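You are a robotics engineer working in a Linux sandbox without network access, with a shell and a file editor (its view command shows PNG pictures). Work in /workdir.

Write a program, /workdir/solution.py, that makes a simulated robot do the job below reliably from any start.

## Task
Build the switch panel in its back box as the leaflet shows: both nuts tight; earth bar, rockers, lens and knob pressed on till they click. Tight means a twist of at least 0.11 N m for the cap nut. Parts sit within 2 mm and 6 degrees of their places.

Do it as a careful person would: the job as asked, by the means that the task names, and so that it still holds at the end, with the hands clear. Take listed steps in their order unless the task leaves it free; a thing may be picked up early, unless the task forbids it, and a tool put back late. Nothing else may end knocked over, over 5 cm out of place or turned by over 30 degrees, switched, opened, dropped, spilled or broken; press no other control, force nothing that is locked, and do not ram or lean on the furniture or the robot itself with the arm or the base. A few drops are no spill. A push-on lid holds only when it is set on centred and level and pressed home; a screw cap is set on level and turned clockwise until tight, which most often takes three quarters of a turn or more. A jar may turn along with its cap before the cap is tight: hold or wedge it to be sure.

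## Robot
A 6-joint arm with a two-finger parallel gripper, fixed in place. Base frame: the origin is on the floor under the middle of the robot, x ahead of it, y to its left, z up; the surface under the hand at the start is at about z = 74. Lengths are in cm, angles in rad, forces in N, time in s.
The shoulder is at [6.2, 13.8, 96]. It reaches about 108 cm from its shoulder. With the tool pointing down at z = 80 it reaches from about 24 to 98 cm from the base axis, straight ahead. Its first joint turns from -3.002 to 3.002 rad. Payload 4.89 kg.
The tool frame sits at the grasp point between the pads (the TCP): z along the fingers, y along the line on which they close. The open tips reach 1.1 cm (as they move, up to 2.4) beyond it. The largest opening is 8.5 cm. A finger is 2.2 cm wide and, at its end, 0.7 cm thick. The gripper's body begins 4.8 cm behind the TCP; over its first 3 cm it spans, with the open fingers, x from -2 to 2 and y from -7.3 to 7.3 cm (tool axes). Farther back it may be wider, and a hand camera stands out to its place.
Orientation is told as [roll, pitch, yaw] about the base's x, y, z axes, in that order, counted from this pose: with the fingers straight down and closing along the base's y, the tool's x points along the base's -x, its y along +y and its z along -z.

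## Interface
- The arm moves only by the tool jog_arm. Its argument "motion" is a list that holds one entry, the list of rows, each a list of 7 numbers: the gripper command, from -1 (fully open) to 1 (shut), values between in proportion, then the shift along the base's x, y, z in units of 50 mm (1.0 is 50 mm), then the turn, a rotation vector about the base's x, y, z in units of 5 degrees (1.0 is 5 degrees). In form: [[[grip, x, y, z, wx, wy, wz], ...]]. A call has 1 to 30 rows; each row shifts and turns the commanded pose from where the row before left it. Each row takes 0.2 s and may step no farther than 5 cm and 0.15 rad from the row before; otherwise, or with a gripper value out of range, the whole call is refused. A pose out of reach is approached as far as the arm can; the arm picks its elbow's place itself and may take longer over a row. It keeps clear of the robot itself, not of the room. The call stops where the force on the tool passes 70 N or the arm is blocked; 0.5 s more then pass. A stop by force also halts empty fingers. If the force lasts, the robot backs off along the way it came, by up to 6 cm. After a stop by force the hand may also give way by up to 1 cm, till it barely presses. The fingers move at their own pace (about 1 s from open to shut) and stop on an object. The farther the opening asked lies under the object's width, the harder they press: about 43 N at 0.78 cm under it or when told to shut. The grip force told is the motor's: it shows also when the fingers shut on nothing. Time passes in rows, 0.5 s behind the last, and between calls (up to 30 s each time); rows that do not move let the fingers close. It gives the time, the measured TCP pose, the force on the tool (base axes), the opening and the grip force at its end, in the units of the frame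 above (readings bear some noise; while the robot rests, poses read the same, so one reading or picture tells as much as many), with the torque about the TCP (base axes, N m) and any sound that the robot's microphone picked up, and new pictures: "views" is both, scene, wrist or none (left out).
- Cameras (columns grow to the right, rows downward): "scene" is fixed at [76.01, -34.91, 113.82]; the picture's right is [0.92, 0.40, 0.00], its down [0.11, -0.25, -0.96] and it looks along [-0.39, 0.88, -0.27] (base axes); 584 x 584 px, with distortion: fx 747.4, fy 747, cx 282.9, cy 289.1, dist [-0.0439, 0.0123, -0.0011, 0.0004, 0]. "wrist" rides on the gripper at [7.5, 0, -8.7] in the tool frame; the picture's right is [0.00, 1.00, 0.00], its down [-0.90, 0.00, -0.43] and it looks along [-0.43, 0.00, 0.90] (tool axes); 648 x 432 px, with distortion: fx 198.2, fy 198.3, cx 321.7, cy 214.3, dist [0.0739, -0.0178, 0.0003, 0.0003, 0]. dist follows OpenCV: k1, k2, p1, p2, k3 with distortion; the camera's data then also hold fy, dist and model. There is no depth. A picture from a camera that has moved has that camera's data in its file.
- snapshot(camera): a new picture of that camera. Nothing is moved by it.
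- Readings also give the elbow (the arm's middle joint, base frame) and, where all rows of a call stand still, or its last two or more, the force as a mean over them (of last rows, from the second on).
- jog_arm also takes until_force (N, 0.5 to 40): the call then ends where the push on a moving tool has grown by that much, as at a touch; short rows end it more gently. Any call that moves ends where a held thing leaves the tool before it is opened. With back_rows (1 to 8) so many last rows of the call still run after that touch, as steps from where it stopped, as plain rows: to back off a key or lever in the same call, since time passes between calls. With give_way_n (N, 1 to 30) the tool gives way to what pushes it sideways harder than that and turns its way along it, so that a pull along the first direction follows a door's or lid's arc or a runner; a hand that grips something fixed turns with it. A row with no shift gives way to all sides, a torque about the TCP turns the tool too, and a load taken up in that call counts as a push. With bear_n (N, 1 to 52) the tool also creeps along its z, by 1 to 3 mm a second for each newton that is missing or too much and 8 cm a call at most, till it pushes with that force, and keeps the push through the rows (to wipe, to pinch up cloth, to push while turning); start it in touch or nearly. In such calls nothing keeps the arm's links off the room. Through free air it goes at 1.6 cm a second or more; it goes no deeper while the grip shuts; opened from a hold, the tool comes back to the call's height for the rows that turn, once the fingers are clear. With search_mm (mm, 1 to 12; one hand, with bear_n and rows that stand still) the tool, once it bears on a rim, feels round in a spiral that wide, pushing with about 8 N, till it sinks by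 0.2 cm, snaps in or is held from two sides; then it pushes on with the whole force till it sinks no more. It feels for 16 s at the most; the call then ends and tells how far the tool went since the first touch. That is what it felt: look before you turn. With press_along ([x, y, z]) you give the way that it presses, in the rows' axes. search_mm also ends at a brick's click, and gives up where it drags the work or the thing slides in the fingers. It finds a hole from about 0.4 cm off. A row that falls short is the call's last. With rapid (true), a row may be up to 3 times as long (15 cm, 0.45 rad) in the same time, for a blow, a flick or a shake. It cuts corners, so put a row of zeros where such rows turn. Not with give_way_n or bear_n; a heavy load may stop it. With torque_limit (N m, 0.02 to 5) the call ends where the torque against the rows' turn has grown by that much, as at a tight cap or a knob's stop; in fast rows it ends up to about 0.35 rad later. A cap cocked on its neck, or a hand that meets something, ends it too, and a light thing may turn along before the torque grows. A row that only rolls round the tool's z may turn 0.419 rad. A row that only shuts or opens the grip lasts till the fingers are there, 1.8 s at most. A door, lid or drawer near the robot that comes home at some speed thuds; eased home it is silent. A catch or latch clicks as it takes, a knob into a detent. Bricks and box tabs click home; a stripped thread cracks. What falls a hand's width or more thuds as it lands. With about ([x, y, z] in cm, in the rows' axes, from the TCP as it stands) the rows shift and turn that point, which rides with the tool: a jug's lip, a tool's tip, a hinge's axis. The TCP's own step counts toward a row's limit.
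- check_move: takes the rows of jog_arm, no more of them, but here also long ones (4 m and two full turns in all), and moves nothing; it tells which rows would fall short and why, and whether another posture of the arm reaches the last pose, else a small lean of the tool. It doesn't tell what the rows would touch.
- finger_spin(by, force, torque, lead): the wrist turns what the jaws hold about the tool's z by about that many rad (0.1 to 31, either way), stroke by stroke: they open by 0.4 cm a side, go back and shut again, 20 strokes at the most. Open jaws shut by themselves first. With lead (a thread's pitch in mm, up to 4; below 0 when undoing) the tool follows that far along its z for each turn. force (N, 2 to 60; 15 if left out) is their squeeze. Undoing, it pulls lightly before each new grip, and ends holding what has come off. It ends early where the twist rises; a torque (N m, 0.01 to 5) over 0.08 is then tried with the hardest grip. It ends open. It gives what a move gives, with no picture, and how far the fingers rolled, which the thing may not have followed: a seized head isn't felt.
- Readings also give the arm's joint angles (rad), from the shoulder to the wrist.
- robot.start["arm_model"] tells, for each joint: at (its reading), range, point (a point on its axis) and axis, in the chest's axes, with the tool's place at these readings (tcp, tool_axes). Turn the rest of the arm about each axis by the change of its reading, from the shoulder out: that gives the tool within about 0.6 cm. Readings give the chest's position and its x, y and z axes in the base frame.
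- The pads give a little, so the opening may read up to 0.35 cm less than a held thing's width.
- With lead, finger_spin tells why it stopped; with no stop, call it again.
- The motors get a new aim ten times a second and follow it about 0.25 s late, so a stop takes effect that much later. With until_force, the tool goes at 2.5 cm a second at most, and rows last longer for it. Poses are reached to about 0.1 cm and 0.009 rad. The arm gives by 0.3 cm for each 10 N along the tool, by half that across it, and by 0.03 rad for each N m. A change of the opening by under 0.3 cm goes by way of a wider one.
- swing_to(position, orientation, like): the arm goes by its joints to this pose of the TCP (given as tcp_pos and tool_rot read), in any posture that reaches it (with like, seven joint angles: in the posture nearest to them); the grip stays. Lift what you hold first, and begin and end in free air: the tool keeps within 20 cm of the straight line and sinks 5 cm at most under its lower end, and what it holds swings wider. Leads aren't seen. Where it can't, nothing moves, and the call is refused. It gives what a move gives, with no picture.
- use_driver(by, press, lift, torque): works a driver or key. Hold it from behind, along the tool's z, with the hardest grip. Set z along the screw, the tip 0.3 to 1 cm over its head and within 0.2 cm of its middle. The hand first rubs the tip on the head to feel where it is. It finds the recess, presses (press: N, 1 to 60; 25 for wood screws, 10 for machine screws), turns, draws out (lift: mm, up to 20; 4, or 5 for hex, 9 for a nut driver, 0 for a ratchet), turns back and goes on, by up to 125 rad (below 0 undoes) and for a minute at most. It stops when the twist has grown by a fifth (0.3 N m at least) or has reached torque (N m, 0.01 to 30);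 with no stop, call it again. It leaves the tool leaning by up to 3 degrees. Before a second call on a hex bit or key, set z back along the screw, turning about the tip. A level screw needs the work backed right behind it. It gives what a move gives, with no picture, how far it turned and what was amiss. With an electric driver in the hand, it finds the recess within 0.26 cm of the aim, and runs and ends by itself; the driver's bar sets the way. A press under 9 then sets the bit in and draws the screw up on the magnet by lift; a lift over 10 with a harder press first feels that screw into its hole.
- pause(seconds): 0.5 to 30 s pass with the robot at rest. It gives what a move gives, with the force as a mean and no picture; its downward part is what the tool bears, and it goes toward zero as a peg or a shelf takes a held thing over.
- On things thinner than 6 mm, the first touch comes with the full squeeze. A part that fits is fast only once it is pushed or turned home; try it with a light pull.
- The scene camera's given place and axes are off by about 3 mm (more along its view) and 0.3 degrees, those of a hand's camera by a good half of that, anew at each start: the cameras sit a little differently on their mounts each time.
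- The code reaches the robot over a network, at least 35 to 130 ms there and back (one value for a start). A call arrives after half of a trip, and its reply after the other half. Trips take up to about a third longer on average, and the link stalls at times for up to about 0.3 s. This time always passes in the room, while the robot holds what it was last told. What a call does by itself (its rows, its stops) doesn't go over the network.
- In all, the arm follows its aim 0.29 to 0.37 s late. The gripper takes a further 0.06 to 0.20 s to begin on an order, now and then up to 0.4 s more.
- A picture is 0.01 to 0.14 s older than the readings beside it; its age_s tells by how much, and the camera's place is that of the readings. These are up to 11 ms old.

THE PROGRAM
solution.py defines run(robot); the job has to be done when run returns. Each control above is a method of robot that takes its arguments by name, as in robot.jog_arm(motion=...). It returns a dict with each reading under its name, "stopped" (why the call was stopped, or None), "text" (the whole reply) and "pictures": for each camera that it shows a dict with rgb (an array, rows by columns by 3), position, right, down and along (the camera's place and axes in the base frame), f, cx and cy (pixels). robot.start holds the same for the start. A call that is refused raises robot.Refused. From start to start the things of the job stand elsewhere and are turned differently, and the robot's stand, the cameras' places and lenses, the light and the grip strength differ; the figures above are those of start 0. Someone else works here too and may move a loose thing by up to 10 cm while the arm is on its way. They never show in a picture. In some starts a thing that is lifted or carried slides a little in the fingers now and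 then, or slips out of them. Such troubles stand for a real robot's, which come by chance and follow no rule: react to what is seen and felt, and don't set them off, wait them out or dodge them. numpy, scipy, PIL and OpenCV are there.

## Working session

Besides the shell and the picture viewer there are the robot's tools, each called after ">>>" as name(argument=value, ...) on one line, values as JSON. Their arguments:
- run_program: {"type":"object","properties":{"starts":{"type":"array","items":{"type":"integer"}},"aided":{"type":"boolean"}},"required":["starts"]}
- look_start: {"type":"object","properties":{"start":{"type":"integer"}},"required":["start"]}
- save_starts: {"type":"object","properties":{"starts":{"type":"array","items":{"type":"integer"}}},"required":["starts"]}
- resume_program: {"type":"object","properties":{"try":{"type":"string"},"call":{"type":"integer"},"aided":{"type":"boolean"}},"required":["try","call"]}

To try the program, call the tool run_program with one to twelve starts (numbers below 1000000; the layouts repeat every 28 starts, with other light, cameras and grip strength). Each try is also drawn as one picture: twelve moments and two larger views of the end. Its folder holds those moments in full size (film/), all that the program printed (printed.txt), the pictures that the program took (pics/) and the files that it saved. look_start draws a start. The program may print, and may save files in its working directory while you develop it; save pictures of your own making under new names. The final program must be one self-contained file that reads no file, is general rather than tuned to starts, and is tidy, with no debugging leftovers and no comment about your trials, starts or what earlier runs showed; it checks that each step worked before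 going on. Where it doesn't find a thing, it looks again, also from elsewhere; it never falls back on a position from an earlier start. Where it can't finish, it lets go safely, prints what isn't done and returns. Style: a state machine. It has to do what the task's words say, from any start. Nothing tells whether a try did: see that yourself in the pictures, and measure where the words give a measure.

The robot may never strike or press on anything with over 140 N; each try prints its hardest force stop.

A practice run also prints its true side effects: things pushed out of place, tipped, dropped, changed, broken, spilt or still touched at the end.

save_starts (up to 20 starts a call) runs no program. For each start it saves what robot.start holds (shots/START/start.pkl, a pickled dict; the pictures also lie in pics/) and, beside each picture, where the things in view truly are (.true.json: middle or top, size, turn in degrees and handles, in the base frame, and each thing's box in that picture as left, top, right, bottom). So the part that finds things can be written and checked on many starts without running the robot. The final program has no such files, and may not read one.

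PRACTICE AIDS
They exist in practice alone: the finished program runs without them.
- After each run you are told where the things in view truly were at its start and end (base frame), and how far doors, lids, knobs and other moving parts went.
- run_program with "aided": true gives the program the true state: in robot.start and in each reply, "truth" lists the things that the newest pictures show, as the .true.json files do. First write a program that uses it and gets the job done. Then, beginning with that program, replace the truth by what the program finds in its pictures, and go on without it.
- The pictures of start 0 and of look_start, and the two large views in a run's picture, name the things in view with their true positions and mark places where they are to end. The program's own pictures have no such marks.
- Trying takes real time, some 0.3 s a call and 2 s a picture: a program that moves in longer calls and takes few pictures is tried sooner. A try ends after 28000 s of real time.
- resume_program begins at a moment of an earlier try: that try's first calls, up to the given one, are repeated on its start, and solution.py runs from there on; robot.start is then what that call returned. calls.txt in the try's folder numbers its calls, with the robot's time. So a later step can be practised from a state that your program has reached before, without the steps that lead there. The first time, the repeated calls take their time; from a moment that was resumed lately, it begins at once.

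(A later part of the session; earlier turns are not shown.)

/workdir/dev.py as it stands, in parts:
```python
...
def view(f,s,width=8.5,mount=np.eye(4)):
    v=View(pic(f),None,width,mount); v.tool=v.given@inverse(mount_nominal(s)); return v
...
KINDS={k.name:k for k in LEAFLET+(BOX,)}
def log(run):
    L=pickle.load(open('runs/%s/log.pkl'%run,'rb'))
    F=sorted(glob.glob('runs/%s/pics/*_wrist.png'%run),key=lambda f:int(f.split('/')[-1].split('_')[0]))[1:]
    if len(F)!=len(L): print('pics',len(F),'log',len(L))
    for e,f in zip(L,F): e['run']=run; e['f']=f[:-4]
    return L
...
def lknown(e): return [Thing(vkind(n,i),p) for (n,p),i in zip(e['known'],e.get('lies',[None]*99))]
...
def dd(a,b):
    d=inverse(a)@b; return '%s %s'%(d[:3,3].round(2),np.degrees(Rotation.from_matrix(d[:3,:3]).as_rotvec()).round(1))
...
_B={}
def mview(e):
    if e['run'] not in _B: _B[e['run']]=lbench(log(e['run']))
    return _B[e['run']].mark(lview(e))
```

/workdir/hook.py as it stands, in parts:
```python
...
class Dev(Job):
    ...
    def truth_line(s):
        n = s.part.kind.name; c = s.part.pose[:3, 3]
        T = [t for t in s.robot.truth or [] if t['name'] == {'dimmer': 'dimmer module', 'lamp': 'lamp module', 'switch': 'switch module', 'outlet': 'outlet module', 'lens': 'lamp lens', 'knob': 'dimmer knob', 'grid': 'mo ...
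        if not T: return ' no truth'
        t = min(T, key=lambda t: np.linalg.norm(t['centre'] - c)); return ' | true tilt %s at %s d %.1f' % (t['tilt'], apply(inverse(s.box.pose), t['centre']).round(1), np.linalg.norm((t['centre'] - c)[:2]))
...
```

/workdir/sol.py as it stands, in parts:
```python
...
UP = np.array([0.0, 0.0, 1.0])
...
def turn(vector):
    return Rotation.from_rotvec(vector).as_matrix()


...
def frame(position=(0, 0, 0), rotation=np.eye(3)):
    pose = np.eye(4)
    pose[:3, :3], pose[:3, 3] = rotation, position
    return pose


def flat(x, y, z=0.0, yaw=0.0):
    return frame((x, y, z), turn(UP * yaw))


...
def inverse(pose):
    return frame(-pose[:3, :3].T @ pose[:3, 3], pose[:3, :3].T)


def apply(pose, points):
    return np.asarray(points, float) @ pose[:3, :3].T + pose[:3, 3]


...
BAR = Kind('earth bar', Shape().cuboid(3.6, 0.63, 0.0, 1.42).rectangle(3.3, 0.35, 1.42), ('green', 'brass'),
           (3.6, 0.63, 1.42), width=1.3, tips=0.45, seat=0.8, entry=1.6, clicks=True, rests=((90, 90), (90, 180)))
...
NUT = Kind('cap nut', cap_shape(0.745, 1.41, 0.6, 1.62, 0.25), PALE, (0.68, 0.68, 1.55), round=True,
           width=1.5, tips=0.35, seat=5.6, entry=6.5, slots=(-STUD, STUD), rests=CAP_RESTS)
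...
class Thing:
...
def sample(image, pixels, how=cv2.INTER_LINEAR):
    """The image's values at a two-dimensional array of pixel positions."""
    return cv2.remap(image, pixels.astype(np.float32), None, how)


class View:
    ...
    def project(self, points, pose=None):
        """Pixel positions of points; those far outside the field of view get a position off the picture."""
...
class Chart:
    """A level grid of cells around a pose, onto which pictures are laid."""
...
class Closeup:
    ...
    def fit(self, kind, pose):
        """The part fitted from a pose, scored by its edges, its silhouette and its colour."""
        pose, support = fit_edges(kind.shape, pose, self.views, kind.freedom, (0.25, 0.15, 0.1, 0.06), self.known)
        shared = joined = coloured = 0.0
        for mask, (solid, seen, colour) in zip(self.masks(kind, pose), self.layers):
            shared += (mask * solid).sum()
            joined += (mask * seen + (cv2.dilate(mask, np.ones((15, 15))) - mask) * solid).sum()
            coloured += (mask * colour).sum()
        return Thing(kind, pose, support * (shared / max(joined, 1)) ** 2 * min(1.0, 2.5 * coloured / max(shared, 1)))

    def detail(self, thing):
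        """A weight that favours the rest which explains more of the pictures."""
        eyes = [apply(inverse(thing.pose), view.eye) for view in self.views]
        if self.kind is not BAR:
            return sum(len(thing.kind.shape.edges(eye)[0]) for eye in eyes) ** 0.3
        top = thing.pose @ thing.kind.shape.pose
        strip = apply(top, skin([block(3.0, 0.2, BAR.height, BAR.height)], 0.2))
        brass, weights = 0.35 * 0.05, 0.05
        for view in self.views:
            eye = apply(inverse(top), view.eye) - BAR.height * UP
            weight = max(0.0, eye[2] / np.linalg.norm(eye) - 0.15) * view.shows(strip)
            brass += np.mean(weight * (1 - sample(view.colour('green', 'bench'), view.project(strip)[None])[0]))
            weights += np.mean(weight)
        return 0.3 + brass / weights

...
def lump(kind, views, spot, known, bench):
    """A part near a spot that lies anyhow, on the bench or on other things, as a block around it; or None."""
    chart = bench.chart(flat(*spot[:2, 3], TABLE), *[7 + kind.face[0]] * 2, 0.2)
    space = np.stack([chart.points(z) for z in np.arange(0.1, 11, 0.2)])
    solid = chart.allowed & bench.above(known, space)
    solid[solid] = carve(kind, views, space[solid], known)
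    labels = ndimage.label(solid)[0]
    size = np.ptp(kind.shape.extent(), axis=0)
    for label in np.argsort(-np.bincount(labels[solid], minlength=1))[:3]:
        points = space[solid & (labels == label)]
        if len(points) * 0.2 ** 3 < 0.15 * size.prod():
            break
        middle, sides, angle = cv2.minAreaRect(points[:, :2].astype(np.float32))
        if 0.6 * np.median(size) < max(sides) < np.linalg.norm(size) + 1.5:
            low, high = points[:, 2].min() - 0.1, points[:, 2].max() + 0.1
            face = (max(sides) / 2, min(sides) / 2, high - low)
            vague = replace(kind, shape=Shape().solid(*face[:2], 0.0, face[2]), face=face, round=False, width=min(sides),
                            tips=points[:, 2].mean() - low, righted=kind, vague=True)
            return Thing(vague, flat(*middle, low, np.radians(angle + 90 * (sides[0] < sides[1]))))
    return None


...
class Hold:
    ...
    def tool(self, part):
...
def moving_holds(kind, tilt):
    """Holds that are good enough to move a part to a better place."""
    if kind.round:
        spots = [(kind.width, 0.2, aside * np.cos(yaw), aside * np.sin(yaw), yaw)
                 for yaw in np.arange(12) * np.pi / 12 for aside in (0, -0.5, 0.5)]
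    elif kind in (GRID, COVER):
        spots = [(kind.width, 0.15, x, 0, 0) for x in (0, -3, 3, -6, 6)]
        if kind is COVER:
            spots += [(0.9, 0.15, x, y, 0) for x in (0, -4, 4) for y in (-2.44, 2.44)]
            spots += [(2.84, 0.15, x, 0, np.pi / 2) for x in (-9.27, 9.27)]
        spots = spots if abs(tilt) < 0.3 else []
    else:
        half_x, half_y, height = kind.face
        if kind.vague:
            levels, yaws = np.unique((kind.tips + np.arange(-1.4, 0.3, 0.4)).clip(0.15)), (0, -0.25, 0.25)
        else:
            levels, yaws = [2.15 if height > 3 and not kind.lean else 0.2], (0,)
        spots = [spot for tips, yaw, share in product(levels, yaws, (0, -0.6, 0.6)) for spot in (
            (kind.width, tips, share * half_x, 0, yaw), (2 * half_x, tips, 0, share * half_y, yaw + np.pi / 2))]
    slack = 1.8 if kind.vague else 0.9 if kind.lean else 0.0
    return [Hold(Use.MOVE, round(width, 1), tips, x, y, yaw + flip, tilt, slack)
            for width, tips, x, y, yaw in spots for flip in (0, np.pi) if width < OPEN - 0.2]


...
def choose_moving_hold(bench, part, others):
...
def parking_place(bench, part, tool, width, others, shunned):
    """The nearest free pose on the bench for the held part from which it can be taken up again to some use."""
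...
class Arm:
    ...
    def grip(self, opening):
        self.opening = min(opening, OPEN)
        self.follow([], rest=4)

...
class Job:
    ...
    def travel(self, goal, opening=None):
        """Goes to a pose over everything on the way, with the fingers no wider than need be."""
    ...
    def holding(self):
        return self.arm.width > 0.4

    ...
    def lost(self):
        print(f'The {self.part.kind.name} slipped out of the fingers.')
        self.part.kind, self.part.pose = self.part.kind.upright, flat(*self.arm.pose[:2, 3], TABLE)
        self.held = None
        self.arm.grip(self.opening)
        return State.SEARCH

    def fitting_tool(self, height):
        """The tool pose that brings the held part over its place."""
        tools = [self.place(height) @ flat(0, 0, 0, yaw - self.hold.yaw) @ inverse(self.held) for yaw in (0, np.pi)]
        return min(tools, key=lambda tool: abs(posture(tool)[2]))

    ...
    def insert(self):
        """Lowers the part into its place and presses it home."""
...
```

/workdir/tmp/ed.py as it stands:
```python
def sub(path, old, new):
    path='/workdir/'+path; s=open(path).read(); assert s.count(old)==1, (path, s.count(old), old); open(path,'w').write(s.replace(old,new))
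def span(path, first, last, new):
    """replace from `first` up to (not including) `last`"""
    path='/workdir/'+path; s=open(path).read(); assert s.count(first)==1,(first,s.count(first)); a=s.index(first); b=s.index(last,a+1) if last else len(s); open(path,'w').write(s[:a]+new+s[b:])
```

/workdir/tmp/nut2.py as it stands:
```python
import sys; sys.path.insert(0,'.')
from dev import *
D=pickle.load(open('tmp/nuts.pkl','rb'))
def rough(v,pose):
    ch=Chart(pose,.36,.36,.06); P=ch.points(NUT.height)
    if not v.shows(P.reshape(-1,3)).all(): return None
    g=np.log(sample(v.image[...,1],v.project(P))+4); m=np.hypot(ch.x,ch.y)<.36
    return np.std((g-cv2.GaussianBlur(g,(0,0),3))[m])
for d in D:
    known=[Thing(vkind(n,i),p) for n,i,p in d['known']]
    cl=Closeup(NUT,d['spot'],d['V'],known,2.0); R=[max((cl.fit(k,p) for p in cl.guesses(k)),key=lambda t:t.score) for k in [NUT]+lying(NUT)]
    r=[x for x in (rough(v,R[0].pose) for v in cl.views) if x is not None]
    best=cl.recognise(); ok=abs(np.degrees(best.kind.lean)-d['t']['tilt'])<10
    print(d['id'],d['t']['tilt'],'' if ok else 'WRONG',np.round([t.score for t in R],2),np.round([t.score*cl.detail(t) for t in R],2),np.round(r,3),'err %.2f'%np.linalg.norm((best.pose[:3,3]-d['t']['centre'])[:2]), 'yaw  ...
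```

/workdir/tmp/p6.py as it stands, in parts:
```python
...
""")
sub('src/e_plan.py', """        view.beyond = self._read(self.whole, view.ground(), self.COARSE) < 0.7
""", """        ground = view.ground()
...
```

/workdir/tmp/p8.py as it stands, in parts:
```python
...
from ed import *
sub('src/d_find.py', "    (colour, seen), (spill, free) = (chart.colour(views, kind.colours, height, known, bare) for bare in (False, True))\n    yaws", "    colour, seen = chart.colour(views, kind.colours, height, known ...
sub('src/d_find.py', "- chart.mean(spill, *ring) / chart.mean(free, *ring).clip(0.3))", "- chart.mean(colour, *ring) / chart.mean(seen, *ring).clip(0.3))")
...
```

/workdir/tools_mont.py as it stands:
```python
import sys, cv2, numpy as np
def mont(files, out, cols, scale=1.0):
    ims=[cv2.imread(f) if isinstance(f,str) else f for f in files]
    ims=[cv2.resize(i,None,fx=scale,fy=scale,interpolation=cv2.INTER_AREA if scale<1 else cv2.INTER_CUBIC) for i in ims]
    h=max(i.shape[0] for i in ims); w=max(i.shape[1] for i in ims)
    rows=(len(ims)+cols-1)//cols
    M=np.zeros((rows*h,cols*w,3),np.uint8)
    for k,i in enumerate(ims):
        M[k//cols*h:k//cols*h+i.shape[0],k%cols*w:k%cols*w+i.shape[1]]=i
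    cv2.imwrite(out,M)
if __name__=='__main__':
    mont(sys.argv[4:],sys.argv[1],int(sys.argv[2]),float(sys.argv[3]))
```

```bash
cd /workdir && python3 - <<'E'
import sys; sys.path.insert(0,'tmp')
from ed import *
sub('src/d_find.py','''        return Thing(kind, pose, support * (shared / max(joined, 1)) ** 2 * min(1.0, 2.5 * coloured / max(shared, 1)))
''','''        score = support * (shared / max(joined, 1)) ** 2 * min(1.0, 2.5 * coloured / max(shared, 1))
        return Thing(kind, pose, score * (1.6 if self.kind is NUT else 1.0))
''')
span('src/d_find.py','''        eyes = [apply(inverse(thing.pose), view.eye) for view in self.views]''','''        top = thing.pose @''','''        if self.kind is BAR:
            return 0.3 + self.brass(thing)
        edges = sum(len(thing.kind.shape.edges(apply(inverse(thing.pose), view.eye))[0]) for view in self.views)
        return edges ** 0.3 * (0.5 if thing.kind is NUT and self.streaks(thing) > 0.045 else 1.0)

    def streaks(self, thing):
        """How uneven the brightness is over the middle of a top face; a nut's knurled side is, its top is not."""
        points = Chart(thing.pose, 0.3, 0.3, 0.06).points(thing.kind.height)
        patches = [np.log(sample(view.image[..., 1], view.project(points)) + 4) for view in self.views]
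        return np.median([np.std(patch - cv2.GaussianBlur(patch, (0, 0), 3)) for patch in patches])

    def brass(self, thing):
        """The share of the bar's strip that shows as such."""
''')
sub('src/d_find.py',"        return 0.3 + brass / weights","        return brass / weights")
E
./build.sh; sed -i 's/r=\[x for x in.*/r=[cl.streaks(R[0])]/' tmp/nut2.py; python3 tmp/nut2.py | cut -c1-90
cat > tmp/dropper2.py <<'E'

class Trial(Dev):
    todo = None
    def carry(s):
        if s.todo is None:
            s.rng = np.random.default_rng(int(s.overview.image.sum())); w = np.array([1, 1, 1, .5, .5, .5, .3, .15, .15, .15, .15, .15, .15, .15])
            s.todo = [0, 1] + list(2 + s.rng.choice(14, 3, replace=False, p=w / w.sum()))
        step = 16 - len(s.steps)
        if step in s.todo:
            s.todo.remove(step); arm = s.arm; kind = s.part.kind
            goal = s.fitting_tool(max(kind.entry, 4.2) + 1.0); back = arm.aim[:3, 3] - goal[:3, 3]; back[2] = 0
            d = s.rng.uniform(0, 4.5); off = back / np.linalg.norm(back) * d
            yaw = s.rng.uniform(-.12, .12) * d; low = 7.5 if step < 2 else 7.1 + (step > 5) * 1.0
            goal = frame(goal[:3, 3] + off + UP * max(0, min(d, 1) * (low - max(kind.entry, 4.2) - 1.0)), turn(UP * yaw) @ goal[:3, :3])
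            if s.travel(goal) and s.holding():
                print('DROP', kind.name, 'd %.1f' % d); arm.grip(s.hold.width + 1.5)
            return s.lost()
        return super().carry()
    def note(s, word):
        if word.startswith('lump'): print('   ' + word + s.truth_line()); return
        super().note(word)
E
cat sol.py hook.py tmp/dropper2.py > solution.py
```

```text
59/233 90  [0.28 0.46 0.31] [0.62 2.08 1.33] [0.107] err 0.08 yaw -139 133.0
64/130 87  [0.29 0.52 0.29] [0.66 2.29 1.25] [0.059] err 0.09 yaw -92 -2.0
64/162 180  [0.29 0.29 0.79] [0.64 1.27 3.43] [0.379] err 0.05 yaw -0 67.0
64/186 87  [0.34 0.54 0.27] [0.75 2.35 1.17] [0.134] err 0.02 yaw -45 -128.0
64/208 0  [0.76 0.29 0.31] [3.4  1.29 1.35] [0.005] err 0.06 
1859/256 0  [0.48 0.25 0.29] [2.31 1.2  1.39] [0.032] err 0.07 
1859/267 0  [0.48 0.25 0.22] [2.32 1.23 1.04] [0.019] err 0.07 
1859/279 0  [0.4  0.28 0.2 ] [1.78 1.25 0.85] [0.016] err 0.07 
1859/289 0  [0.44 0.23 0.2 ] [2.13 1.14 0.98] [0.017] err 0.07 
1859/302 0  [0.46 0.27 0.27] [2.21 1.3  1.29] [0.03] err 0.07 
1859/313 0  [0.55 0.32 0.23] [2.67 1.53 1.12] [0.021] err 0.07 
1859/327 0  [0.51 0.34 0.32] [2.27 1.51 1.39] [0.024] err 0.08 
1859/339 0  [0.47 0.27 0.34] [2.11 1.23 1.49] [0.024] err 0.06 
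1859/348 0  [0.49 0.25 0.31] [2.18 1.07 1.34] [0.014] err 0.06 
1859/357 0  [0.36 0.22 0.2 ] [1.76 1.05 0.95] [0.018] err 0.08 
1958/467 87  [0.26 0.34 0.18] [0.63 1.65 0.87] [0.083] err 0.12 yaw -131 -39.0
1958/489 0  [0.6  0.25 0.22] [2.95 1.23 1.05] [0.008] err 0.07 
1959/491 90  [0.32 0.6  0.28] [0.7  2.62 1.22] [0.15] err 0.05 yaw -85 5.0
1959/516 0  [0.67 0.31 0.33] [3.26 1.52 1.58] [0.005] err 0.07 
1979/360 90  [0.2  0.24 0.17] [0.44 1.08 0.73] [0.149] err 0.08 yaw 176 83.0
1979/371 90  [0.17 0.19 0.15] [0.37 0.82 0.66] [0.122] err 0.23 yaw -9 83.0
1979/382 90  [0.16 0.19 0.15] [0.36 0.85 0.65] [0.128] err 0.10 yaw 172 83.0
1979/400 90  [0.17 0.19 0.15] [0.4  0.95 0.71] [0.147] err 0.23 yaw -8 83.0
1979/432 90  [0.16 0.16 0.11] [0.38 0.76 0.53] [0.068] err 0.06 yaw -52 -143.0
1979/538 87  [0.17 0.25 0.15] [0.41 1.21 0.74] [0.097] err 0.07 yaw -7 -105.0
1979/579 0  [0.33 0.13 0.15] [1.62 0.64 0.74] [0.007] err 0.07 
1979/609 0  [0.44 0.32 0.28] [1.73 1.28 1.11] [0.006] err 0.07 
1979/639 0  [0.53 0.19 0.25] [2.34 0.85 1.11] [0.004] err 0.05 
1979/667 0  [0.57 0.2  0.29] [2.77 0.99 1.41] [0.014] err 0.04 
1980/292 87  [0.29 0.37 0.19] [0.71 1.81 0.91] [0.075] err 0.01 yaw -145 126.0
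1980/354 0  [0.53 0.3  0.26] [2.36 1.29 1.14] [0.007] err 0.06 
1980/377 87  [0.28 0.4  0.19] [0.69 1.93 0.91] [0.077] err 0.11 yaw 161 65.0
1980/399 0  [0.71 0.23 0.23] [3.16 1.01 1.04] [0.004] err 0.06 
1981/388 90  [0.3  0.56 0.31] [0.74 2.71 1.5 ] [0.163] err 0.03 yaw -115 155.0
1981/411 0  [0.64 0.28 0.29] [3.14 1.38 1.4 ] [0.006] err 0.06 
1982/413 87  [0.36 0.52 0.27] [0.89 2.55 1.28] [0.09] err 0.05 yaw -9 -104.0
1982/435 0  [0.7  0.24 0.31] [3.41 1.15 1.48] [0.005] err 0.03 
```

```bash
cd /workdir && cat > tmp/l1.py <<'E'
import sys; sys.path.insert(0,'.')
from dev import *
import dev
for run,a,b in (('019_start70',56,75),('012_start55',100,115),('019_start79',519,523)):
    L=log(run); E=[e for e in L if a<=e['n']<=b and e['state'] in('search','examine')][:4]; V=[mview(e) for e in E]; e=E[0]; bench=dev._B[run]; k=KINDS[e['part'][0]]
    t=time.time(); known=lknown(e); h=lump(k,V,e['box']@flat(-8*(k is NUT),0),known,bench); print(run,[x['n'] for x in E],'%.1fs'%(time.time()-t))
    if h:
        print(np.round(h.kind.face,2),h.kind.tips,dd(e['box'],h.pose)); t=time.time(); c=choose_moving_hold(bench,h,known); print(c,'%.1fs'%(time.time()-t))
        if c:
            t=time.time(); p=parking_place(bench,h,c[0].tool(h.pose),c[0].width,known,[]); print(dd(e['box'],p),'%.1fs'%(time.time()-t))
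E
python3 tmp/l1.py
```

```text
019_start70 [58, 60, 62, 64] 3.1s
[3.95 0.92 4.2 ] 1.680973257343254 [0.97 0.42 0.8 ] [  0.    0.  173.3]
(Hold(use=<Use.MOVE: 2>, width=7.9, tips=np.float64(1.0809732573432542), x=0, y=0.5502440214157104, yaw=4.71238898038469, tilt=0.0, slack=1.8), 8.5) 1.2s
[34.92  8.9   0.  ] [ -0.   -0.  -96.7] 2.3s
012_start55 [104, 106, 108] 1.9s
[3.89 1.13 7.6 ] 2.0763300760043393 [-0.07  0.    0.8 ] [  0.   0. 180.]
(Hold(use=<Use.MOVE: 2>, width=7.8, tips=np.float64(1.0763300760043393), x=0, y=0.0, yaw=4.71238898038469, tilt=0.0, slack=1.8), 8.5) 0.3s
[ 18.31 -12.74   0.  ] [ -0.  -0. -90.] 1.2s
019_start79 [519, 521, 523] 1.8s
[1.48 0.78 3.6 ] 1.2457364341085224 [-9.2   0.95  5.8 ] [  0.   0. 180.]
(Hold(use=<Use.MOVE: 2>, width=3.0, tips=np.float64(1.4457364341085226), x=0, y=0.0, yaw=4.71238898038469, tilt=0.0, slack=1.8), 4.6) 0.5s
[-17.69   0.95   0.  ] [ -0.  -0. -90.] 0.2s
```

```bash
cd /workdir && python3 - <<'E'
import sys; sys.path.insert(0,'tmp')
from ed import *
sub('src/d_find.py',"face = (max(sides) / 2, min(sides) / 2, high - low)","face = (max(sides) / 2 - 0.2, max(min(sides) / 2 - 0.2, 0.4), high - low)")
sub('src/d_find.py',"round=False, width=min(sides),","round=False, width=2 * face[1],")
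sub('src/e_plan.py',"slack = 1.8 if kind.vague","slack = 1.6 if kind.vague")
E
./build.sh; python3 tmp/l1.py | cut -c1-150; cat sol.py hook.py tmp/dropper2.py > solution.py
```

```text
019_start70 [58, 60, 62, 64] 3.1s
[3.75 0.72 4.2 ] 1.680973257343254 [0.97 0.42 0.8 ] [  0.    0.  173.3]
(Hold(use=<Use.MOVE: 2>, width=7.5, tips=np.float64(1.0809732573432542), x=0, y=0.43024402141571044, yaw=4.71238898038469, tilt=0.0, slack=1.6), 8.5) 
[33.5   7.48  0.  ] [ -0.   -0.  -96.7] 1.9s
012_start55 [104, 106, 108] 1.8s
[3.69 0.93 7.6 ] 2.0763300760043393 [-0.07  0.    0.8 ] [  0.   0. 180.]
(Hold(use=<Use.MOVE: 2>, width=7.4, tips=np.float64(1.0763300760043393), x=0, y=0.0, yaw=4.71238898038469, tilt=0.0, slack=1.6), 8.5) 0.3s
[ 18.31 -12.74   0.  ] [ -0.  -0. -90.] 1.3s
019_start79 [519, 521, 523] 2.0s
[1.28 0.58 3.6 ] 1.2457364341085224 [-9.2   0.95  5.8 ] [  0.   0. 180.]
(Hold(use=<Use.MOVE: 2>, width=2.6, tips=np.float64(1.4457364341085226), x=0, y=0.0, yaw=4.71238898038469, tilt=0.0, slack=1.6), 4.2) 0.5s
[-17.69   0.95   0.  ] [ -0.  -0. -90.] 0.2s
```

>>> run_program(starts=[87,89,90,91,92,93,94,95,96,97], aided=true)

```text
start 87: the program ran to its end; ended at 1002 s after 298 calls; force stops 0; side effects: sb cams was pushed out of place; picture: runs/020_start87/film.png
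truly, at the start (base frame, cm): module grid middle [14.4, 62.0, 74.4], turned -57.0 degrees; lamp module middle [29.6, 81.7, 76.1], turned -27.0 degrees; switch module middle [20.1, 73.1, 75.7], turned 147.0 degrees; switch module middle [11.7, 91.4, 75.7], turned -125.0 degrees; switch module middle [20.2, 81.8, 75.7], turned 107.0 degrees; dimmer module middle [6.0, 78.1, 76.2], turned -20.0 degrees; outlet module middle [10.7, 82.9, 75.7], turned -165.0 degrees; cover plate middle [42.5, 68.7, 74.4], turned -41.0 degrees; earth bar middle [52.4, 53.5, 74.7], turned 17.0 degrees; cap nut middle [28.3, 61.2, 74.8], turned 32.0 degrees; cap nut middle [61.9, 43.7, 74.8], turned 6.0 degrees; rocker middle [45.7, 32.3, 74.7], turned 24.0 degrees; rocker middle [53.9, 45.5, 74.7], turned -147.0 degrees; rocker middle [33.1, 51.2, 74.7], turned 161.0 degrees; lamp lens middle [49.1, 40.7, 74.6], turned -165.0 degrees; dimmer knob middle [55.9, 31.4, 74.7], turned 174.0 degrees
truly, at the end (base frame, cm): module grid middle [14.4, 62.0, 74.4], turned -57.0 degrees; switch module middle [20.1, 73.1, 75.7], turned 147.0 degrees; dimmer module middle [6.0, 78.1, 76.2], turned -20.0 degrees; cover plate middle [42.5, 68.7, 74.4], turned -41.0 degrees; earth bar middle [37.3, 58.7, 75.9], turned 125.0 degrees; cap nut middle [28.3, 61.2, 74.8], turned 32.0 degrees; cap nut middle [61.9, 43.7, 74.8], turned 6.0 degrees; rocker middle [45.7, 32.3, 74.7], turned 24.0 degrees; rocker middle [53.9, 45.5, 74.7], turned -147.0 degrees; rocker middle [33.1, 51.2, 74.7], turned 161.0 degrees; lamp lens middle [49.1, 40.7, 74.6], turned -165.0 degrees; dimmer knob middle [55.9, 31.4, 74.7], turned 174.0 degrees; cam carton middle [80.8, 33.8, 75.0], turned -81.0 degrees; rocker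 carton middle [68.2, 32.2, 75.0], turned -47.0 degrees; brown sample box left front ear middle [87.7, 18.9, 74.1], turned to -0.0 degrees (shut 90.0, open 0.0); plate carton middle [68.2, 19.4, 75.0], turned -50.0 degrees
truly, parts that move: brown sample box left front ear turns from 90 (shut) to 0 (open) degrees: -0 at the start, -0 to -0 on the way, -0 at the end
er, lamp, cover, cap nut, cap nut, rocker, rocker, rocker, knob, lens.
                                                                                                                                                                                                                                                                                                                                                                                                                                                                                                                                                                                                                                                                                                                                                                                                                                                                                                                                                                                                                                                                                                                                                                                                                                                                                                                                                                                                                                                                                                                                                                                                                                                                                                                                                                                                                                                                                                                                                                                                                                    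                                                                                                                                                                                                                                                                                                                                                                                                                                                            
calls 298 real 2881 cpu 549

start 89: the program ran to its end; ended at 547 s after 155 calls; force stops 0; side effects: none; picture: runs/020_start89/film.png
truly, at the start (base frame, cm): module grid middle [42.6, 54.4, 74.4], turned -45.0 degrees; lamp module middle [23.2, 78.7, 76.1], turned 178.0 degrees; switch module middle [27.6, 72.5, 75.7], turned 37.0 degrees; switch module middle [39.8, 95.7, 75.7], turned -30.0 degrees; switch module middle [45.1, 77.9, 75.7], turned 74.0 degrees; dimmer module middle [41.3, 86.1, 76.2], turned -21.0 degrees; outlet module middle [30.7, 64.9, 75.7], turned 140.0 degrees; cover plate middle [57.7, 67.9, 74.4], turned -40.0 degrees; earth bar middle [67.8, 46.3, 74.7], turned 158.0 degrees; cap nut middle [40.8, 44.5, 74.8], turned 14.0 degrees; cap nut middle [59.8, 41.2, 74.8], turned 66.0 degrees; rocker middle [69.7, 30.6, 74.7], turned -19.0 degrees; rocker middle [66.4, 37.8, 74.7], turned 137.0 degrees; rocker middle [83.4, 47.3, 74.7], turned -142.0 degrees; lamp lens middle [62.9, 52.0, 74.6], turned -141.0 degrees; dimmer knob middle [50.4, 35.5, 74.7], turned 38.0 degrees
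truly, at the end (base frame, cm): module grid middle [44.5, 55.3, 74.4], turned -44.0 degrees; lamp module middle [23.2, 78.7, 76.1], turned 178.0 degrees; switch module middle [27.6, 72.5, 75.7], turned 37.0 degrees; switch module middle [39.8, 95.7, 75.7], turned -30.0 degrees; switch module middle [45.1, 77.9, 75.7], turned 74.0 degrees; dimmer module middle [41.3, 86.1, 76.2], turned -21.0 degrees; outlet module middle [30.7, 64.9, 75.7], turned 140.0 degrees; cover plate middle [57.7, 67.9, 74.4], turned -40.0 degrees; earth bar middle [49.9, 61.2, 75.5], turned 135.0 degrees; cap nut middle [40.8, 44.5, 74.8], turned 14.0 degrees; cap nut middle [59.8, 41.2, 74.8], turned 66.0 degrees; rocker middle [69.7, 30.6, 74.7], turned -19.0 degrees; rocker middle [66.4, 37.8, 74.7], turned 137.0 degrees; rocker middle [83.4, 47.3, 74.7], turned -142.0 degrees; lamp lens middle [62.9, 52.0, 74.6], turned -141.0 degrees; dimmer knob middle [50.4, 35.5, 74.7], turned 38.0 degrees
er, lamp, cover, cap nut, cap nut, rocker, rocker, rocker, knob, lens.
                                                                                                                                                                                                                                                                                                                                                                                                                                                                                                                                                                                                                                                                                                                                                                                                                                                                                                                                                                                                                                                                                                                                                                                                                                                                                                                                                                                          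                                                                                                                                                                                                                                                                                                                                                                                                                                                                                                                                                                                                                                                                                                                                                                                                                                                                                                                                                                                                                                                                                                      
calls 155 real 1964 cpu 368

start 90: the program ran to its end; ended at 1163 s after 365 calls; force stops 0; side effects: none; picture: runs/020_start90/film.png
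truly, at the start (base frame, cm): module grid middle [41.7, 60.1, 74.4], turned -44.0 degrees; lamp module middle [28.3, 86.5, 76.1], turned 130.0 degrees; switch module middle [32.3, 74.1, 75.7], turned 69.0 degrees; switch module middle [33.2, 58.9, 75.7], turned -28.0 degrees; switch module middle [26.0, 79.5, 75.7], turned -128.0 degrees; dimmer module middle [19.7, 85.4, 76.2], turned 167.0 degrees; outlet module middle [30.9, 94.5, 75.7], turned -84.0 degrees; cover plate middle [54.7, 77.6, 74.4], turned -46.0 degrees; earth bar middle [83.9, 53.7, 74.7], turned 64.0 degrees; cap nut middle [63.0, 42.0, 74.8], turned 17.0 degrees; cap nut middle [60.8, 55.8, 74.8], turned -111.0 degrees; rocker middle [71.4, 58.6, 74.7], turned -99.0 degrees; rocker middle [55.7, 50.5, 74.7], turned 127.0 degrees; rocker middle [52.9, 45.9, 74.7], turned -114.0 degrees; lamp lens middle [75.1, 50.4, 74.6], turned -73.0 degrees; dimmer knob middle [65.8, 37.5, 74.7], turned 55.0 degrees
truly, at the end (base frame, cm): module grid middle [49.8, 68.2, 78.4], turned 135.0 degrees; lamp module middle [28.3, 86.5, 76.1], turned 130.0 degrees; switch module middle [49.2, 67.9, 81.8], turned 143.0 degrees; switch module middle [48.9, 69.0, 78.4], turned 135.0 degrees; switch module middle [47.1, 70.9, 78.4], turned -45.0 degrees; dimmer module middle [19.7, 85.4, 76.2], turned 167.0 degrees; outlet module middle [30.9, 94.5, 75.7], turned -84.0 degrees; cover plate middle [54.7, 77.6, 74.4], turned -46.0 degrees; cap nut middle [63.0, 42.0, 74.8], turned 17.0 degrees; cap nut middle [60.8, 55.8, 74.8], turned -111.0 degrees; rocker middle [71.4, 58.6, 74.7], turned -99.0 degrees; rocker middle [55.7, 50.5, 74.7], turned 127.0 degrees; rocker middle [52.9, 45.9, 74.7], turned -114.0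 degrees; lamp lens middle [75.1, 50.4, 74.6], turned -73.0 degrees; dimmer knob middle [65.8, 37.5, 74.7], turned 55.0 degrees; back box middle [49.8, 68.2, 77.4], turned -45.0 degrees
er, lamp, cover, cap nut, cap nut, rocker, rocker, rocker, knob, lens.
                                                                                                                                                                                                                                                                                                                                                                                                                                                                                                                                                                                                                                                                                                                                                                                                                                                                                                                                                                                                                                                                                                                                                                                                                                                                                                                                                                                                                                                                                                                                                                                                                                                                                                                                                                                                                                                                                                                                                                                                                                                                                                                                                                                                                               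                                                                                                                                                                                                                                                                 
calls 365 real 2740 cpu 511

start 91: the program ran to its end; ended at 1019 s after 298 calls; force stops 0; side effects: sb cams was pushed out of place; picture: runs/020_start91/film.png
truly, at the start (base frame, cm): module grid middle [45.0, 56.9, 74.4], turned -42.0 degrees; lamp module middle [45.6, 83.1, 76.1], turned -75.0 degrees; switch module middle [34.2, 75.0, 75.7], turned 157.0 degrees; switch module middle [39.1, 89.8, 75.7], turned -52.0 degrees; switch module middle [25.0, 73.8, 75.7], turned -59.0 degrees; dimmer module middle [29.0, 79.1, 76.2], turned -16.0 degrees; outlet module middle [32.3, 67.5, 75.7], turned -53.0 degrees; cover plate middle [60.3, 71.5, 74.4], turned -46.0 degrees; earth bar middle [77.1, 41.6, 74.7], turned -150.0 degrees; cap nut middle [72.2, 43.6, 74.8], turned 177.0 degrees; cap nut middle [55.1, 42.7, 74.8], turned -61.0 degrees; rocker middle [71.9, 52.5, 74.7], turned 171.0 degrees; rocker middle [70.0, 36.6, 74.7], turned -121.0 degrees; rocker middle [65.6, 49.5, 74.7], turned 76.0 degrees; lamp lens middle [33.8, 56.3, 74.6], turned -81.0 degrees; dimmer knob middle [46.6, 46.3, 74.7], turned 127.0 degrees
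truly, at the end (base frame, cm): module grid middle [45.0, 56.9, 74.4], turned -42.0 degrees; lamp module middle [45.6, 83.1, 76.1], turned -75.0 degrees; switch module middle [34.2, 75.0, 75.7], turned 157.0 degrees; switch module middle [39.1, 89.8, 75.7], turned -52.0 degrees; switch module middle [25.0, 73.8, 75.7], turned -59.0 degrees; dimmer module middle [29.0, 79.1, 76.2], turned -16.0 degrees; outlet module middle [32.3, 67.5, 75.7], turned -53.0 degrees; cover plate middle [60.3, 71.5, 74.4], turned -46.0 degrees; earth bar middle [57.4, 62.8, 75.7], turned 136.0 degrees; cap nut middle [72.2, 43.6, 74.8], turned 177.0 degrees; cap nut middle [55.1, 42.7, 74.8], turned -61.0 degrees; rocker middle [71.9, 52.5, 74.7], turned 171.0 degrees; rocker middle [70.0, 36.6, 74.7], turned -121.0 degrees; rocker middle [65.6, 49.5, 74.7], turned 76.0 degrees; lamp lens middle [33.8, 56.3, 74.6], turned -81.0 degrees; dimmer knob middle [46.6, 46.3, 74.7], turned 127.0 degrees
er, lamp, cover, cap nut, cap nut, rocker, rocker, rocker, knob, lens.
                                                                                                                                                                                                                                                                                                                                                                                                                                                                                                                                                                                                                                                                                                                                                                                                                                                                                                                                                                                                                                                                                                                                                                                                                                                                                                                                                                                       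                                                                                                                                                                                                                                                                                                                                                                                                                                                                                                                                                                                                                                                                                                                                                                                                                                                                                                                                                                                                                                                                                                         
calls 298 real 2683 cpu 480

start 92: the program ran to its end; ended at 555 s after 156 calls; force stops 0; side effects: none; picture: runs/020_start92/film.png
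truly, at the start (base frame, cm): module grid middle [42.0, 47.1, 74.4], turned -58.0 degrees; lamp module middle [16.6, 65.9, 76.1], turned -49.0 degrees; switch module middle [31.7, 95.8, 75.7], turned -79.0 degrees; switch module middle [24.7, 73.4, 75.7], turned -33.0 degrees; switch module middle [29.9, 59.1, 75.7], turned 52.0 degrees; dimmer module middle [36.6, 80.8, 76.2], turned -169.0 degrees; outlet module middle [32.0, 87.6, 75.7], turned -127.0 degrees; cover plate middle [49.8, 68.0, 74.4], turned -50.0 degrees; earth bar middle [62.1, 50.3, 74.7], turned 101.0 degrees; cap nut middle [62.0, 60.1, 74.8], turned -175.0 degrees; cap nut middle [67.8, 35.8, 74.8], turned 138.0 degrees; rocker middle [75.7, 42.8, 74.7], turned 139.0 degrees; rocker middle [48.9, 31.4, 74.7], turned 40.0 degrees; rocker middle [63.8, 42.2, 74.7], turned 85.0 degrees; lamp lens middle [54.2, 37.3, 74.6], turned -109.0 degrees; dimmer knob middle [62.2, 31.9, 74.7], turned -122.0 degrees
truly, at the end (base frame, cm): module grid middle [42.7, 58.9, 78.4], turned -56.0 degrees; lamp module middle [16.6, 65.9, 76.1], turned -49.0 degrees; switch module middle [31.7, 95.8, 75.7], turned -79.0 degrees; switch module middle [24.7, 73.4, 75.7], turned -33.0 degrees; switch module middle [29.9, 59.1, 75.7], turned 52.0 degrees; dimmer module middle [36.6, 80.8, 76.2], turned -169.0 degrees; outlet module middle [32.0, 87.6, 75.7], turned -127.0 degrees; cover plate middle [49.8, 68.0, 74.4], turned -50.0 degrees; earth bar middle [42.9, 61.2, 75.5], turned -45.0 degrees; cap nut middle [62.0, 60.1, 74.8], turned -175.0 degrees; cap nut middle [67.8, 35.8, 74.8], turned 138.0 degrees; rocker middle [75.7, 42.8, 74.7], turned 139.0 degrees; rocker middle [48.9, 31.4, 74.7], turned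 40.0 degrees; rocker middle [63.8, 42.2, 74.7], turned 85.0 degrees; lamp lens middle [54.2, 37.3, 74.6], turned -109.0 degrees; dimmer knob middle [62.2, 31.9, 74.7], turned -122.0 degrees
er, lamp, cover, cap nut, cap nut, rocker, rocker, rocker, knob, lens.
                                                                                                                                                                                                                                                                                                                                                                                                                                                                                                                                                                                                                                                                                                                                                                                                                                                                                                                                                                                                                                                                                                                                                                                                                                                                                                                                                                                                                                                                                                                                                                                                                                                                                                                                                                                                                                                                                                                                                                                                                                                                                                                                                                                                                          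                                                                                                                                                                                                                                                                      
calls 156 real 2345 cpu 513

start 93: the program ran to its end; ended at 945 s after 257 calls; force stops 0; side effects: none; picture: runs/020_start93/film.png
truly, at the start (base frame, cm): module grid middle [40.2, 57.1, 74.4], turned -48.0 degrees; lamp module middle [24.1, 73.6, 76.1], turned 75.0 degrees; switch module middle [39.9, 82.1, 75.7], turned -84.0 degrees; switch module middle [29.9, 83.8, 75.7], turned -162.0 degrees; switch module middle [38.1, 93.3, 75.7], turned -100.0 degrees; dimmer module middle [13.9, 75.1, 76.2], turned -1.0 degrees; outlet module middle [26.6, 59.1, 75.7], turned 42.0 degrees; cover plate middle [53.4, 72.5, 74.4], turned -48.0 degrees; earth bar middle [57.9, 48.8, 74.7], turned -22.0 degrees; cap nut middle [77.6, 49.7, 74.8], turned 167.0 degrees; cap nut middle [34.7, 49.6, 74.8], turned -177.0 degrees; rocker middle [69.0, 53.6, 74.7], turned -154.0 degrees; rocker middle [64.3, 51.0, 74.7], turned -50.0 degrees; rocker middle [65.0, 44.5, 74.7], turned 173.0 degrees; lamp lens middle [61.4, 38.8, 74.6], turned 32.0 degrees; dimmer knob middle [60.0, 54.5, 74.7], turned 15.0 degrees
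truly, at the end (base frame, cm): module grid middle [40.2, 57.1, 74.4], turned -48.0 degrees; lamp module middle [24.1, 73.6, 76.1], turned 75.0 degrees; switch module middle [39.9, 82.1, 75.7], turned -84.0 degrees; switch module middle [29.9, 83.8, 75.7], turned -162.0 degrees; switch module middle [38.1, 93.3, 75.7], turned -100.0 degrees; dimmer module middle [13.9, 75.1, 76.2], turned -1.0 degrees; outlet module middle [26.6, 59.1, 75.7], turned 42.0 degrees; cover plate middle [53.4, 72.5, 74.4], turned -48.0 degrees; earth bar middle [50.5, 62.9, 75.7], turned 135.0 degrees; cap nut middle [77.6, 49.7, 74.8], turned 167.0 degrees; cap nut middle [34.7, 49.6, 74.8], turned -177.0 degrees; rocker middle [69.0, 53.6, 74.7], turned -154.0 degrees; rocker middle [64.3, 51.0, 74.7], turned -50.0 degrees; rocker middle [65.0, 44.5, 74.7], turned 173.0 degrees; lamp lens middle [61.4, 38.8, 74.6], turned 32.0 degrees; dimmer knob middle [60.0, 54.5, 74.7], turned 15.0 degrees
er, lamp, cover, cap nut, cap nut, rocker, rocker, rocker, knob, lens.
                                                                                                                                                                                                                                                                                                                                                                                                                                                                                                                                                                                                                                                                                                                                                                                                                                                                                                                                                                                                                                                                                                                                                                                                                                                                                                                                                                                        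                                                                                                                                                                                                                                                                                                                                                                                                                                                                                                                                                                                                                                                                                                                                                                                                                                                                                                                                                                                                                                                                                                        
calls 257 real 2891 cpu 643

start 94: the program ran to its end; ended at 982 s after 271 calls; force stops 0; side effects: sb cams was pushed out of place; picture: runs/020_start94/film.png
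truly, at the start (base frame, cm): module grid middle [18.7, 61.4, 74.4], turned 135.0 degrees; lamp module middle [10.9, 96.3, 76.1], turned -78.0 degrees; switch module middle [3.0, 71.0, 75.7], turned -145.0 degrees; switch module middle [11.9, 87.2, 75.7], turned 106.0 degrees; switch module middle [12.3, 76.9, 75.7], turned -152.0 degrees; dimmer module middle [27.2, 86.9, 76.2], turned 87.0 degrees; outlet module middle [-1.1, 83.3, 75.7], turned 49.0 degrees; cover plate middle [36.7, 75.4, 74.4], turned -45.0 degrees; earth bar middle [42.5, 36.7, 74.7], turned 163.0 degrees; cap nut middle [24.6, 64.3, 74.8], turned -3.0 degrees; cap nut middle [54.9, 53.7, 74.8], turned 51.0 degrees; rocker middle [32.5, 48.6, 74.7], turned -21.0 degrees; rocker middle [50.1, 57.2, 74.7], turned -29.0 degrees; rocker middle [50.4, 50.1, 74.7], turned -77.0 degrees; lamp lens middle [19.4, 51.4, 74.6], turned -28.0 degrees; dimmer knob middle [36.1, 52.2, 74.7], turned -154.0 degrees
truly, at the end (base frame, cm): module grid middle [18.7, 61.4, 74.4], turned 135.0 degrees; lamp module middle [10.9, 96.3, 76.1], turned -78.0 degrees; switch module middle [3.0, 71.0, 75.7], turned -145.0 degrees; switch module middle [11.9, 87.2, 75.7], turned 106.0 degrees; switch module middle [12.3, 76.9, 75.7], turned -152.0 degrees; dimmer module middle [27.2, 86.9, 76.2], turned 87.0 degrees; outlet module middle [-1.1, 83.3, 75.7], turned 49.0 degrees; cover plate middle [36.7, 75.4, 74.4], turned -45.0 degrees; earth bar middle [31.9, 67.4, 75.4], turned -45.0 degrees; cap nut middle [24.6, 64.3, 74.8], turned -3.0 degrees; cap nut middle [54.9, 53.7, 74.8], turned 51.0 degrees; rocker middle [32.5, 48.6, 74.7], turned -21.0 degrees; rocker middle [50.1, 57.2, 74.7], turned -29.0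 degrees; rocker middle [50.4, 50.1, 74.7], turned -77.0 degrees; lamp lens middle [19.4, 51.4, 74.6], turned -28.0 degrees; dimmer knob middle [41.5, 53.0, 74.7], turned -164.0 degrees
er, lamp, cover, cap nut, cap nut, rocker, rocker, rocker, knob, lens.
                                                                                                                                                                                                                                                                                                                                                                                                                                                                                                                                                                                                                                                                                                                                                                                                                                                                                                                                                                                                                                                                                                                                                                                                                                                                                                                                                                                                                                                                                                                                                                                                                                                                                                                                                                                                                                                                                                                                                                                                                                                                                                                                                                                                                               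                                                                                                                                                                                                                                                                 
calls 271 real 3023 cpu 699

start 95: the program ran to its end; ended at 687 s after 202 calls; force stops 0; side effects: none; picture: runs/020_start95/film.png
truly, at the start (base frame, cm): module grid middle [30.6, 55.6, 74.4], turned 131.0 degrees; lamp module middle [17.7, 71.1, 76.1], turned 175.0 degrees; switch module middle [3.4, 81.4, 75.7], turned -8.0 degrees; switch module middle [26.4, 95.6, 75.7], turned -11.0 degrees; switch module middle [18.2, 79.9, 75.7], turned -2.0 degrees; dimmer module middle [20.3, 89.1, 76.2], turned 75.0 degrees; outlet module middle [12.0, 77.5, 75.7], turned 35.0 degrees; cover plate middle [39.9, 77.4, 74.4], turned -40.0 degrees; earth bar middle [68.6, 51.6, 74.7], turned 157.0 degrees; cap nut middle [44.3, 53.1, 74.8], turned -163.0 degrees; cap nut middle [61.1, 52.9, 74.8], turned 107.0 degrees; rocker middle [58.9, 41.5, 74.7], turned 150.0 degrees; rocker middle [49.6, 46.3, 74.7], turned 165.0 degrees; rocker middle [53.2, 34.8, 74.7], turned -152.0 degrees; lamp lens middle [63.3, 49.8, 74.6], turned 124.0 degrees; dimmer knob middle [51.4, 62.7, 74.7], turned 148.0 degrees
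truly, at the end (base frame, cm): module grid middle [31.9, 63.1, 75.1], turned 135.0 degrees; lamp module middle [17.7, 71.1, 76.1], turned 175.0 degrees; switch module middle [3.4, 81.4, 75.7], turned -8.0 degrees; switch module middle [26.4, 95.6, 75.7], turned -11.0 degrees; switch module middle [18.2, 79.9, 75.7], turned -2.0 degrees; dimmer module middle [20.3, 89.1, 76.2], turned 75.0 degrees; outlet module middle [12.0, 77.5, 75.7], turned 35.0 degrees; cover plate middle [39.9, 77.4, 74.4], turned -40.0 degrees; earth bar middle [35.8, 68.2, 75.5], turned 135.0 degrees; cap nut middle [44.3, 53.1, 74.8], turned -163.0 degrees; cap nut middle [61.1, 52.9, 74.8], turned 107.0 degrees; rocker middle [58.9, 41.5, 74.7], turned 150.0 degrees; rocker middle [49.6, 46.3, 74.7], turned 165.0 degrees; rocker middle [53.2, 34.8, 74.7], turned -152.0 degrees; lamp lens middle [63.3, 49.8, 74.6], turned 124.0 degrees; dimmer knob middle [51.4, 62.7, 74.7], turned 148.0 degrees
er, lamp, cover, cap nut, cap nut, rocker, rocker, rocker, knob, lens.
                                                                                                                                                                                                                                                                                                                                                                                                                                                                                                                                                                                                                                                                                                                                                                                                                                                                                                                                                                                                                                                                                                                                                                                                                                                                                                                                                                                          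                                                                                                                                                                                                                                                                                                                                                                                                                                                                                                                                                                                                                                                                                                                                                                                                                                                                                                                                                                                                                                                                                                      
calls 202 real 2168 cpu 388

start 96: the program ran to its end; ended at 874 s after 242 calls; force stops 0; side effects: none; picture: runs/020_start96/film.png
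truly, at the start (base frame, cm): module grid middle [39.8, 48.1, 74.4], turned 138.0 degrees; lamp module middle [54.8, 49.4, 76.1], turned -44.0 degrees; switch module middle [27.2, 80.0, 75.7], turned 149.0 degrees; switch module middle [24.2, 91.0, 75.7], turned 53.0 degrees; switch module middle [24.3, 63.5, 75.7], turned 104.0 degrees; dimmer module middle [38.6, 80.7, 76.2], turned 73.0 degrees; outlet module middle [17.6, 76.3, 75.7], turned -81.0 degrees; cover plate middle [50.4, 68.2, 74.4], turned -50.0 degrees; earth bar middle [64.8, 36.7, 74.7], turned -16.0 degrees; cap nut middle [29.5, 71.2, 74.8], turned -120.0 degrees; cap nut middle [59.5, 57.3, 74.8], turned -113.0 degrees; rocker middle [45.8, 31.6, 74.7], turned 180.0 degrees; rocker middle [60.3, 41.9, 74.7], turned 154.0 degrees; rocker middle [69.9, 43.1, 74.7], turned 42.0 degrees; lamp lens middle [67.4, 51.6, 74.6], turned -87.0 degrees; dimmer knob middle [50.9, 37.2, 74.7], turned 120.0 degrees
truly, at the end (base frame, cm): module grid middle [39.8, 48.1, 74.4], turned 138.0 degrees; lamp module middle [54.8, 49.4, 76.1], turned -44.0 degrees; switch module middle [27.2, 80.0, 75.7], turned 149.0 degrees; switch module middle [24.2, 91.0, 75.7], turned 53.0 degrees; switch module middle [24.3, 63.5, 75.7], turned 104.0 degrees; dimmer module middle [38.6, 80.7, 76.2], turned 73.0 degrees; outlet module middle [17.6, 76.3, 75.7], turned -81.0 degrees; cover plate middle [50.4, 68.2, 74.4], turned -50.0 degrees; earth bar middle [44.8, 59.2, 75.9], turned 135.0 degrees; cap nut middle [29.5, 71.2, 74.8], turned -120.0 degrees; cap nut middle [59.5, 57.3, 74.8], turned -113.0 degrees; rocker middle [45.8, 31.6, 74.7], turned 180.0 degrees; rocker middle [60.3, 41.9, 74.7], turned 154.0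 degrees; rocker middle [69.9, 43.1, 74.7], turned 42.0 degrees; lamp lens middle [67.4, 51.6, 74.6], turned -87.0 degrees; dimmer knob middle [50.9, 37.2, 74.7], turned 120.0 degrees
er, lamp, cover, cap nut, cap nut, rocker, rocker, rocker, knob, lens.
                                                                                                                                                                                                                                                                                                                                                                                                                                                                                                                                                                                                                                                                                                                                                                                                                                                                                                                                                                                                                                                                                                                                                                                                                                                                                                                                                                                                                                                                                                                                                                                                                                                                                                                                                                                                                                                                                                                                                                                                                                                                                                                                                                                                                                 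                                                                                                                                                                                                                                                               
calls 242 real 2743 cpu 544

start 97: the program ran to its end; ended at 822 s after 266 calls; force stops 0; side effects: none; picture: runs/020_start97/film.png
truly, at the start (base frame, cm): module grid middle [28.7, 60.3, 74.4], turned -56.0 degrees; lamp module middle [21.7, 81.7, 76.1], turned -64.0 degrees; switch module middle [24.5, 93.6, 75.7], turned -137.0 degrees; switch module middle [18.7, 75.5, 75.7], turned -91.0 degrees; switch module middle [15.6, 85.0, 75.7], turned -153.0 degrees; dimmer module middle [28.8, 86.2, 76.2], turned 53.0 degrees; outlet module middle [12.6, 67.3, 75.7], turned 119.0 degrees; cover plate middle [46.8, 72.3, 74.4], turned -46.0 degrees; earth bar middle [57.2, 53.5, 74.7], turned 156.0 degrees; cap nut middle [51.2, 39.0, 74.8], turned 49.0 degrees; cap nut middle [46.7, 64.6, 74.8], turned 132.0 degrees; rocker middle [27.8, 79.9, 74.7], turned 176.0 degrees; rocker middle [39.4, 49.6, 74.7], turned -167.0 degrees; rocker middle [66.0, 40.6, 74.7], turned -86.0 degrees; lamp lens middle [33.6, 83.4, 74.6], turned 15.0 degrees; dimmer knob middle [73.3, 60.3, 74.7], turned 85.0 degrees
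truly, at the end (base frame, cm): module grid middle [33.1, 59.0, 74.4], turned -43.0 degrees; lamp module middle [21.7, 81.7, 76.1], turned -64.0 degrees; switch module middle [24.5, 93.6, 75.7], turned -137.0 degrees; switch module middle [18.7, 75.5, 75.7], turned -91.0 degrees; switch module middle [15.6, 85.0, 75.7], turned -153.0 degrees; dimmer module middle [28.8, 86.2, 76.2], turned 53.0 degrees; outlet module middle [12.6, 67.3, 75.7], turned 119.0 degrees; cover plate middle [46.8, 72.3, 74.4], turned -46.0 degrees; earth bar middle [39.3, 64.7, 75.5], turned -45.0 degrees; cap nut middle [51.2, 39.0, 74.8], turned 49.0 degrees; cap nut middle [46.7, 64.6, 74.8], turned 132.0 degrees; rocker middle [27.8, 79.9, 74.7], turned 176.0 degrees; rocker middle [33.9, 41.6, 74.7], turned 80.0 degrees; rocker middle [66.0, 40.6, 74.7], turned -86.0 degrees; lamp lens middle [33.6, 83.4, 74.6], turned 15.0 degrees; dimmer knob middle [73.3, 60.3, 74.7], turned 85.0 degrees
er, lamp, cover, cap nut, cap nut, rocker, rocker, rocker, knob, lens.
                                                                                                                                                                                                                                                                                                                                                                                                                                                                                                                                                                                                                                                                                                                                                                                                                                                                                                                                                                                                                                                                                                                                                                                                                                                                                                                                                                                          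                                                                                                                                                                                                                                                                                                                                                                                                                                                                                                                                                                                                                                                                                                                                                                                                                                                                                                                                                                                                                                                                                                      
calls 266 real 2294 cpu 395
```

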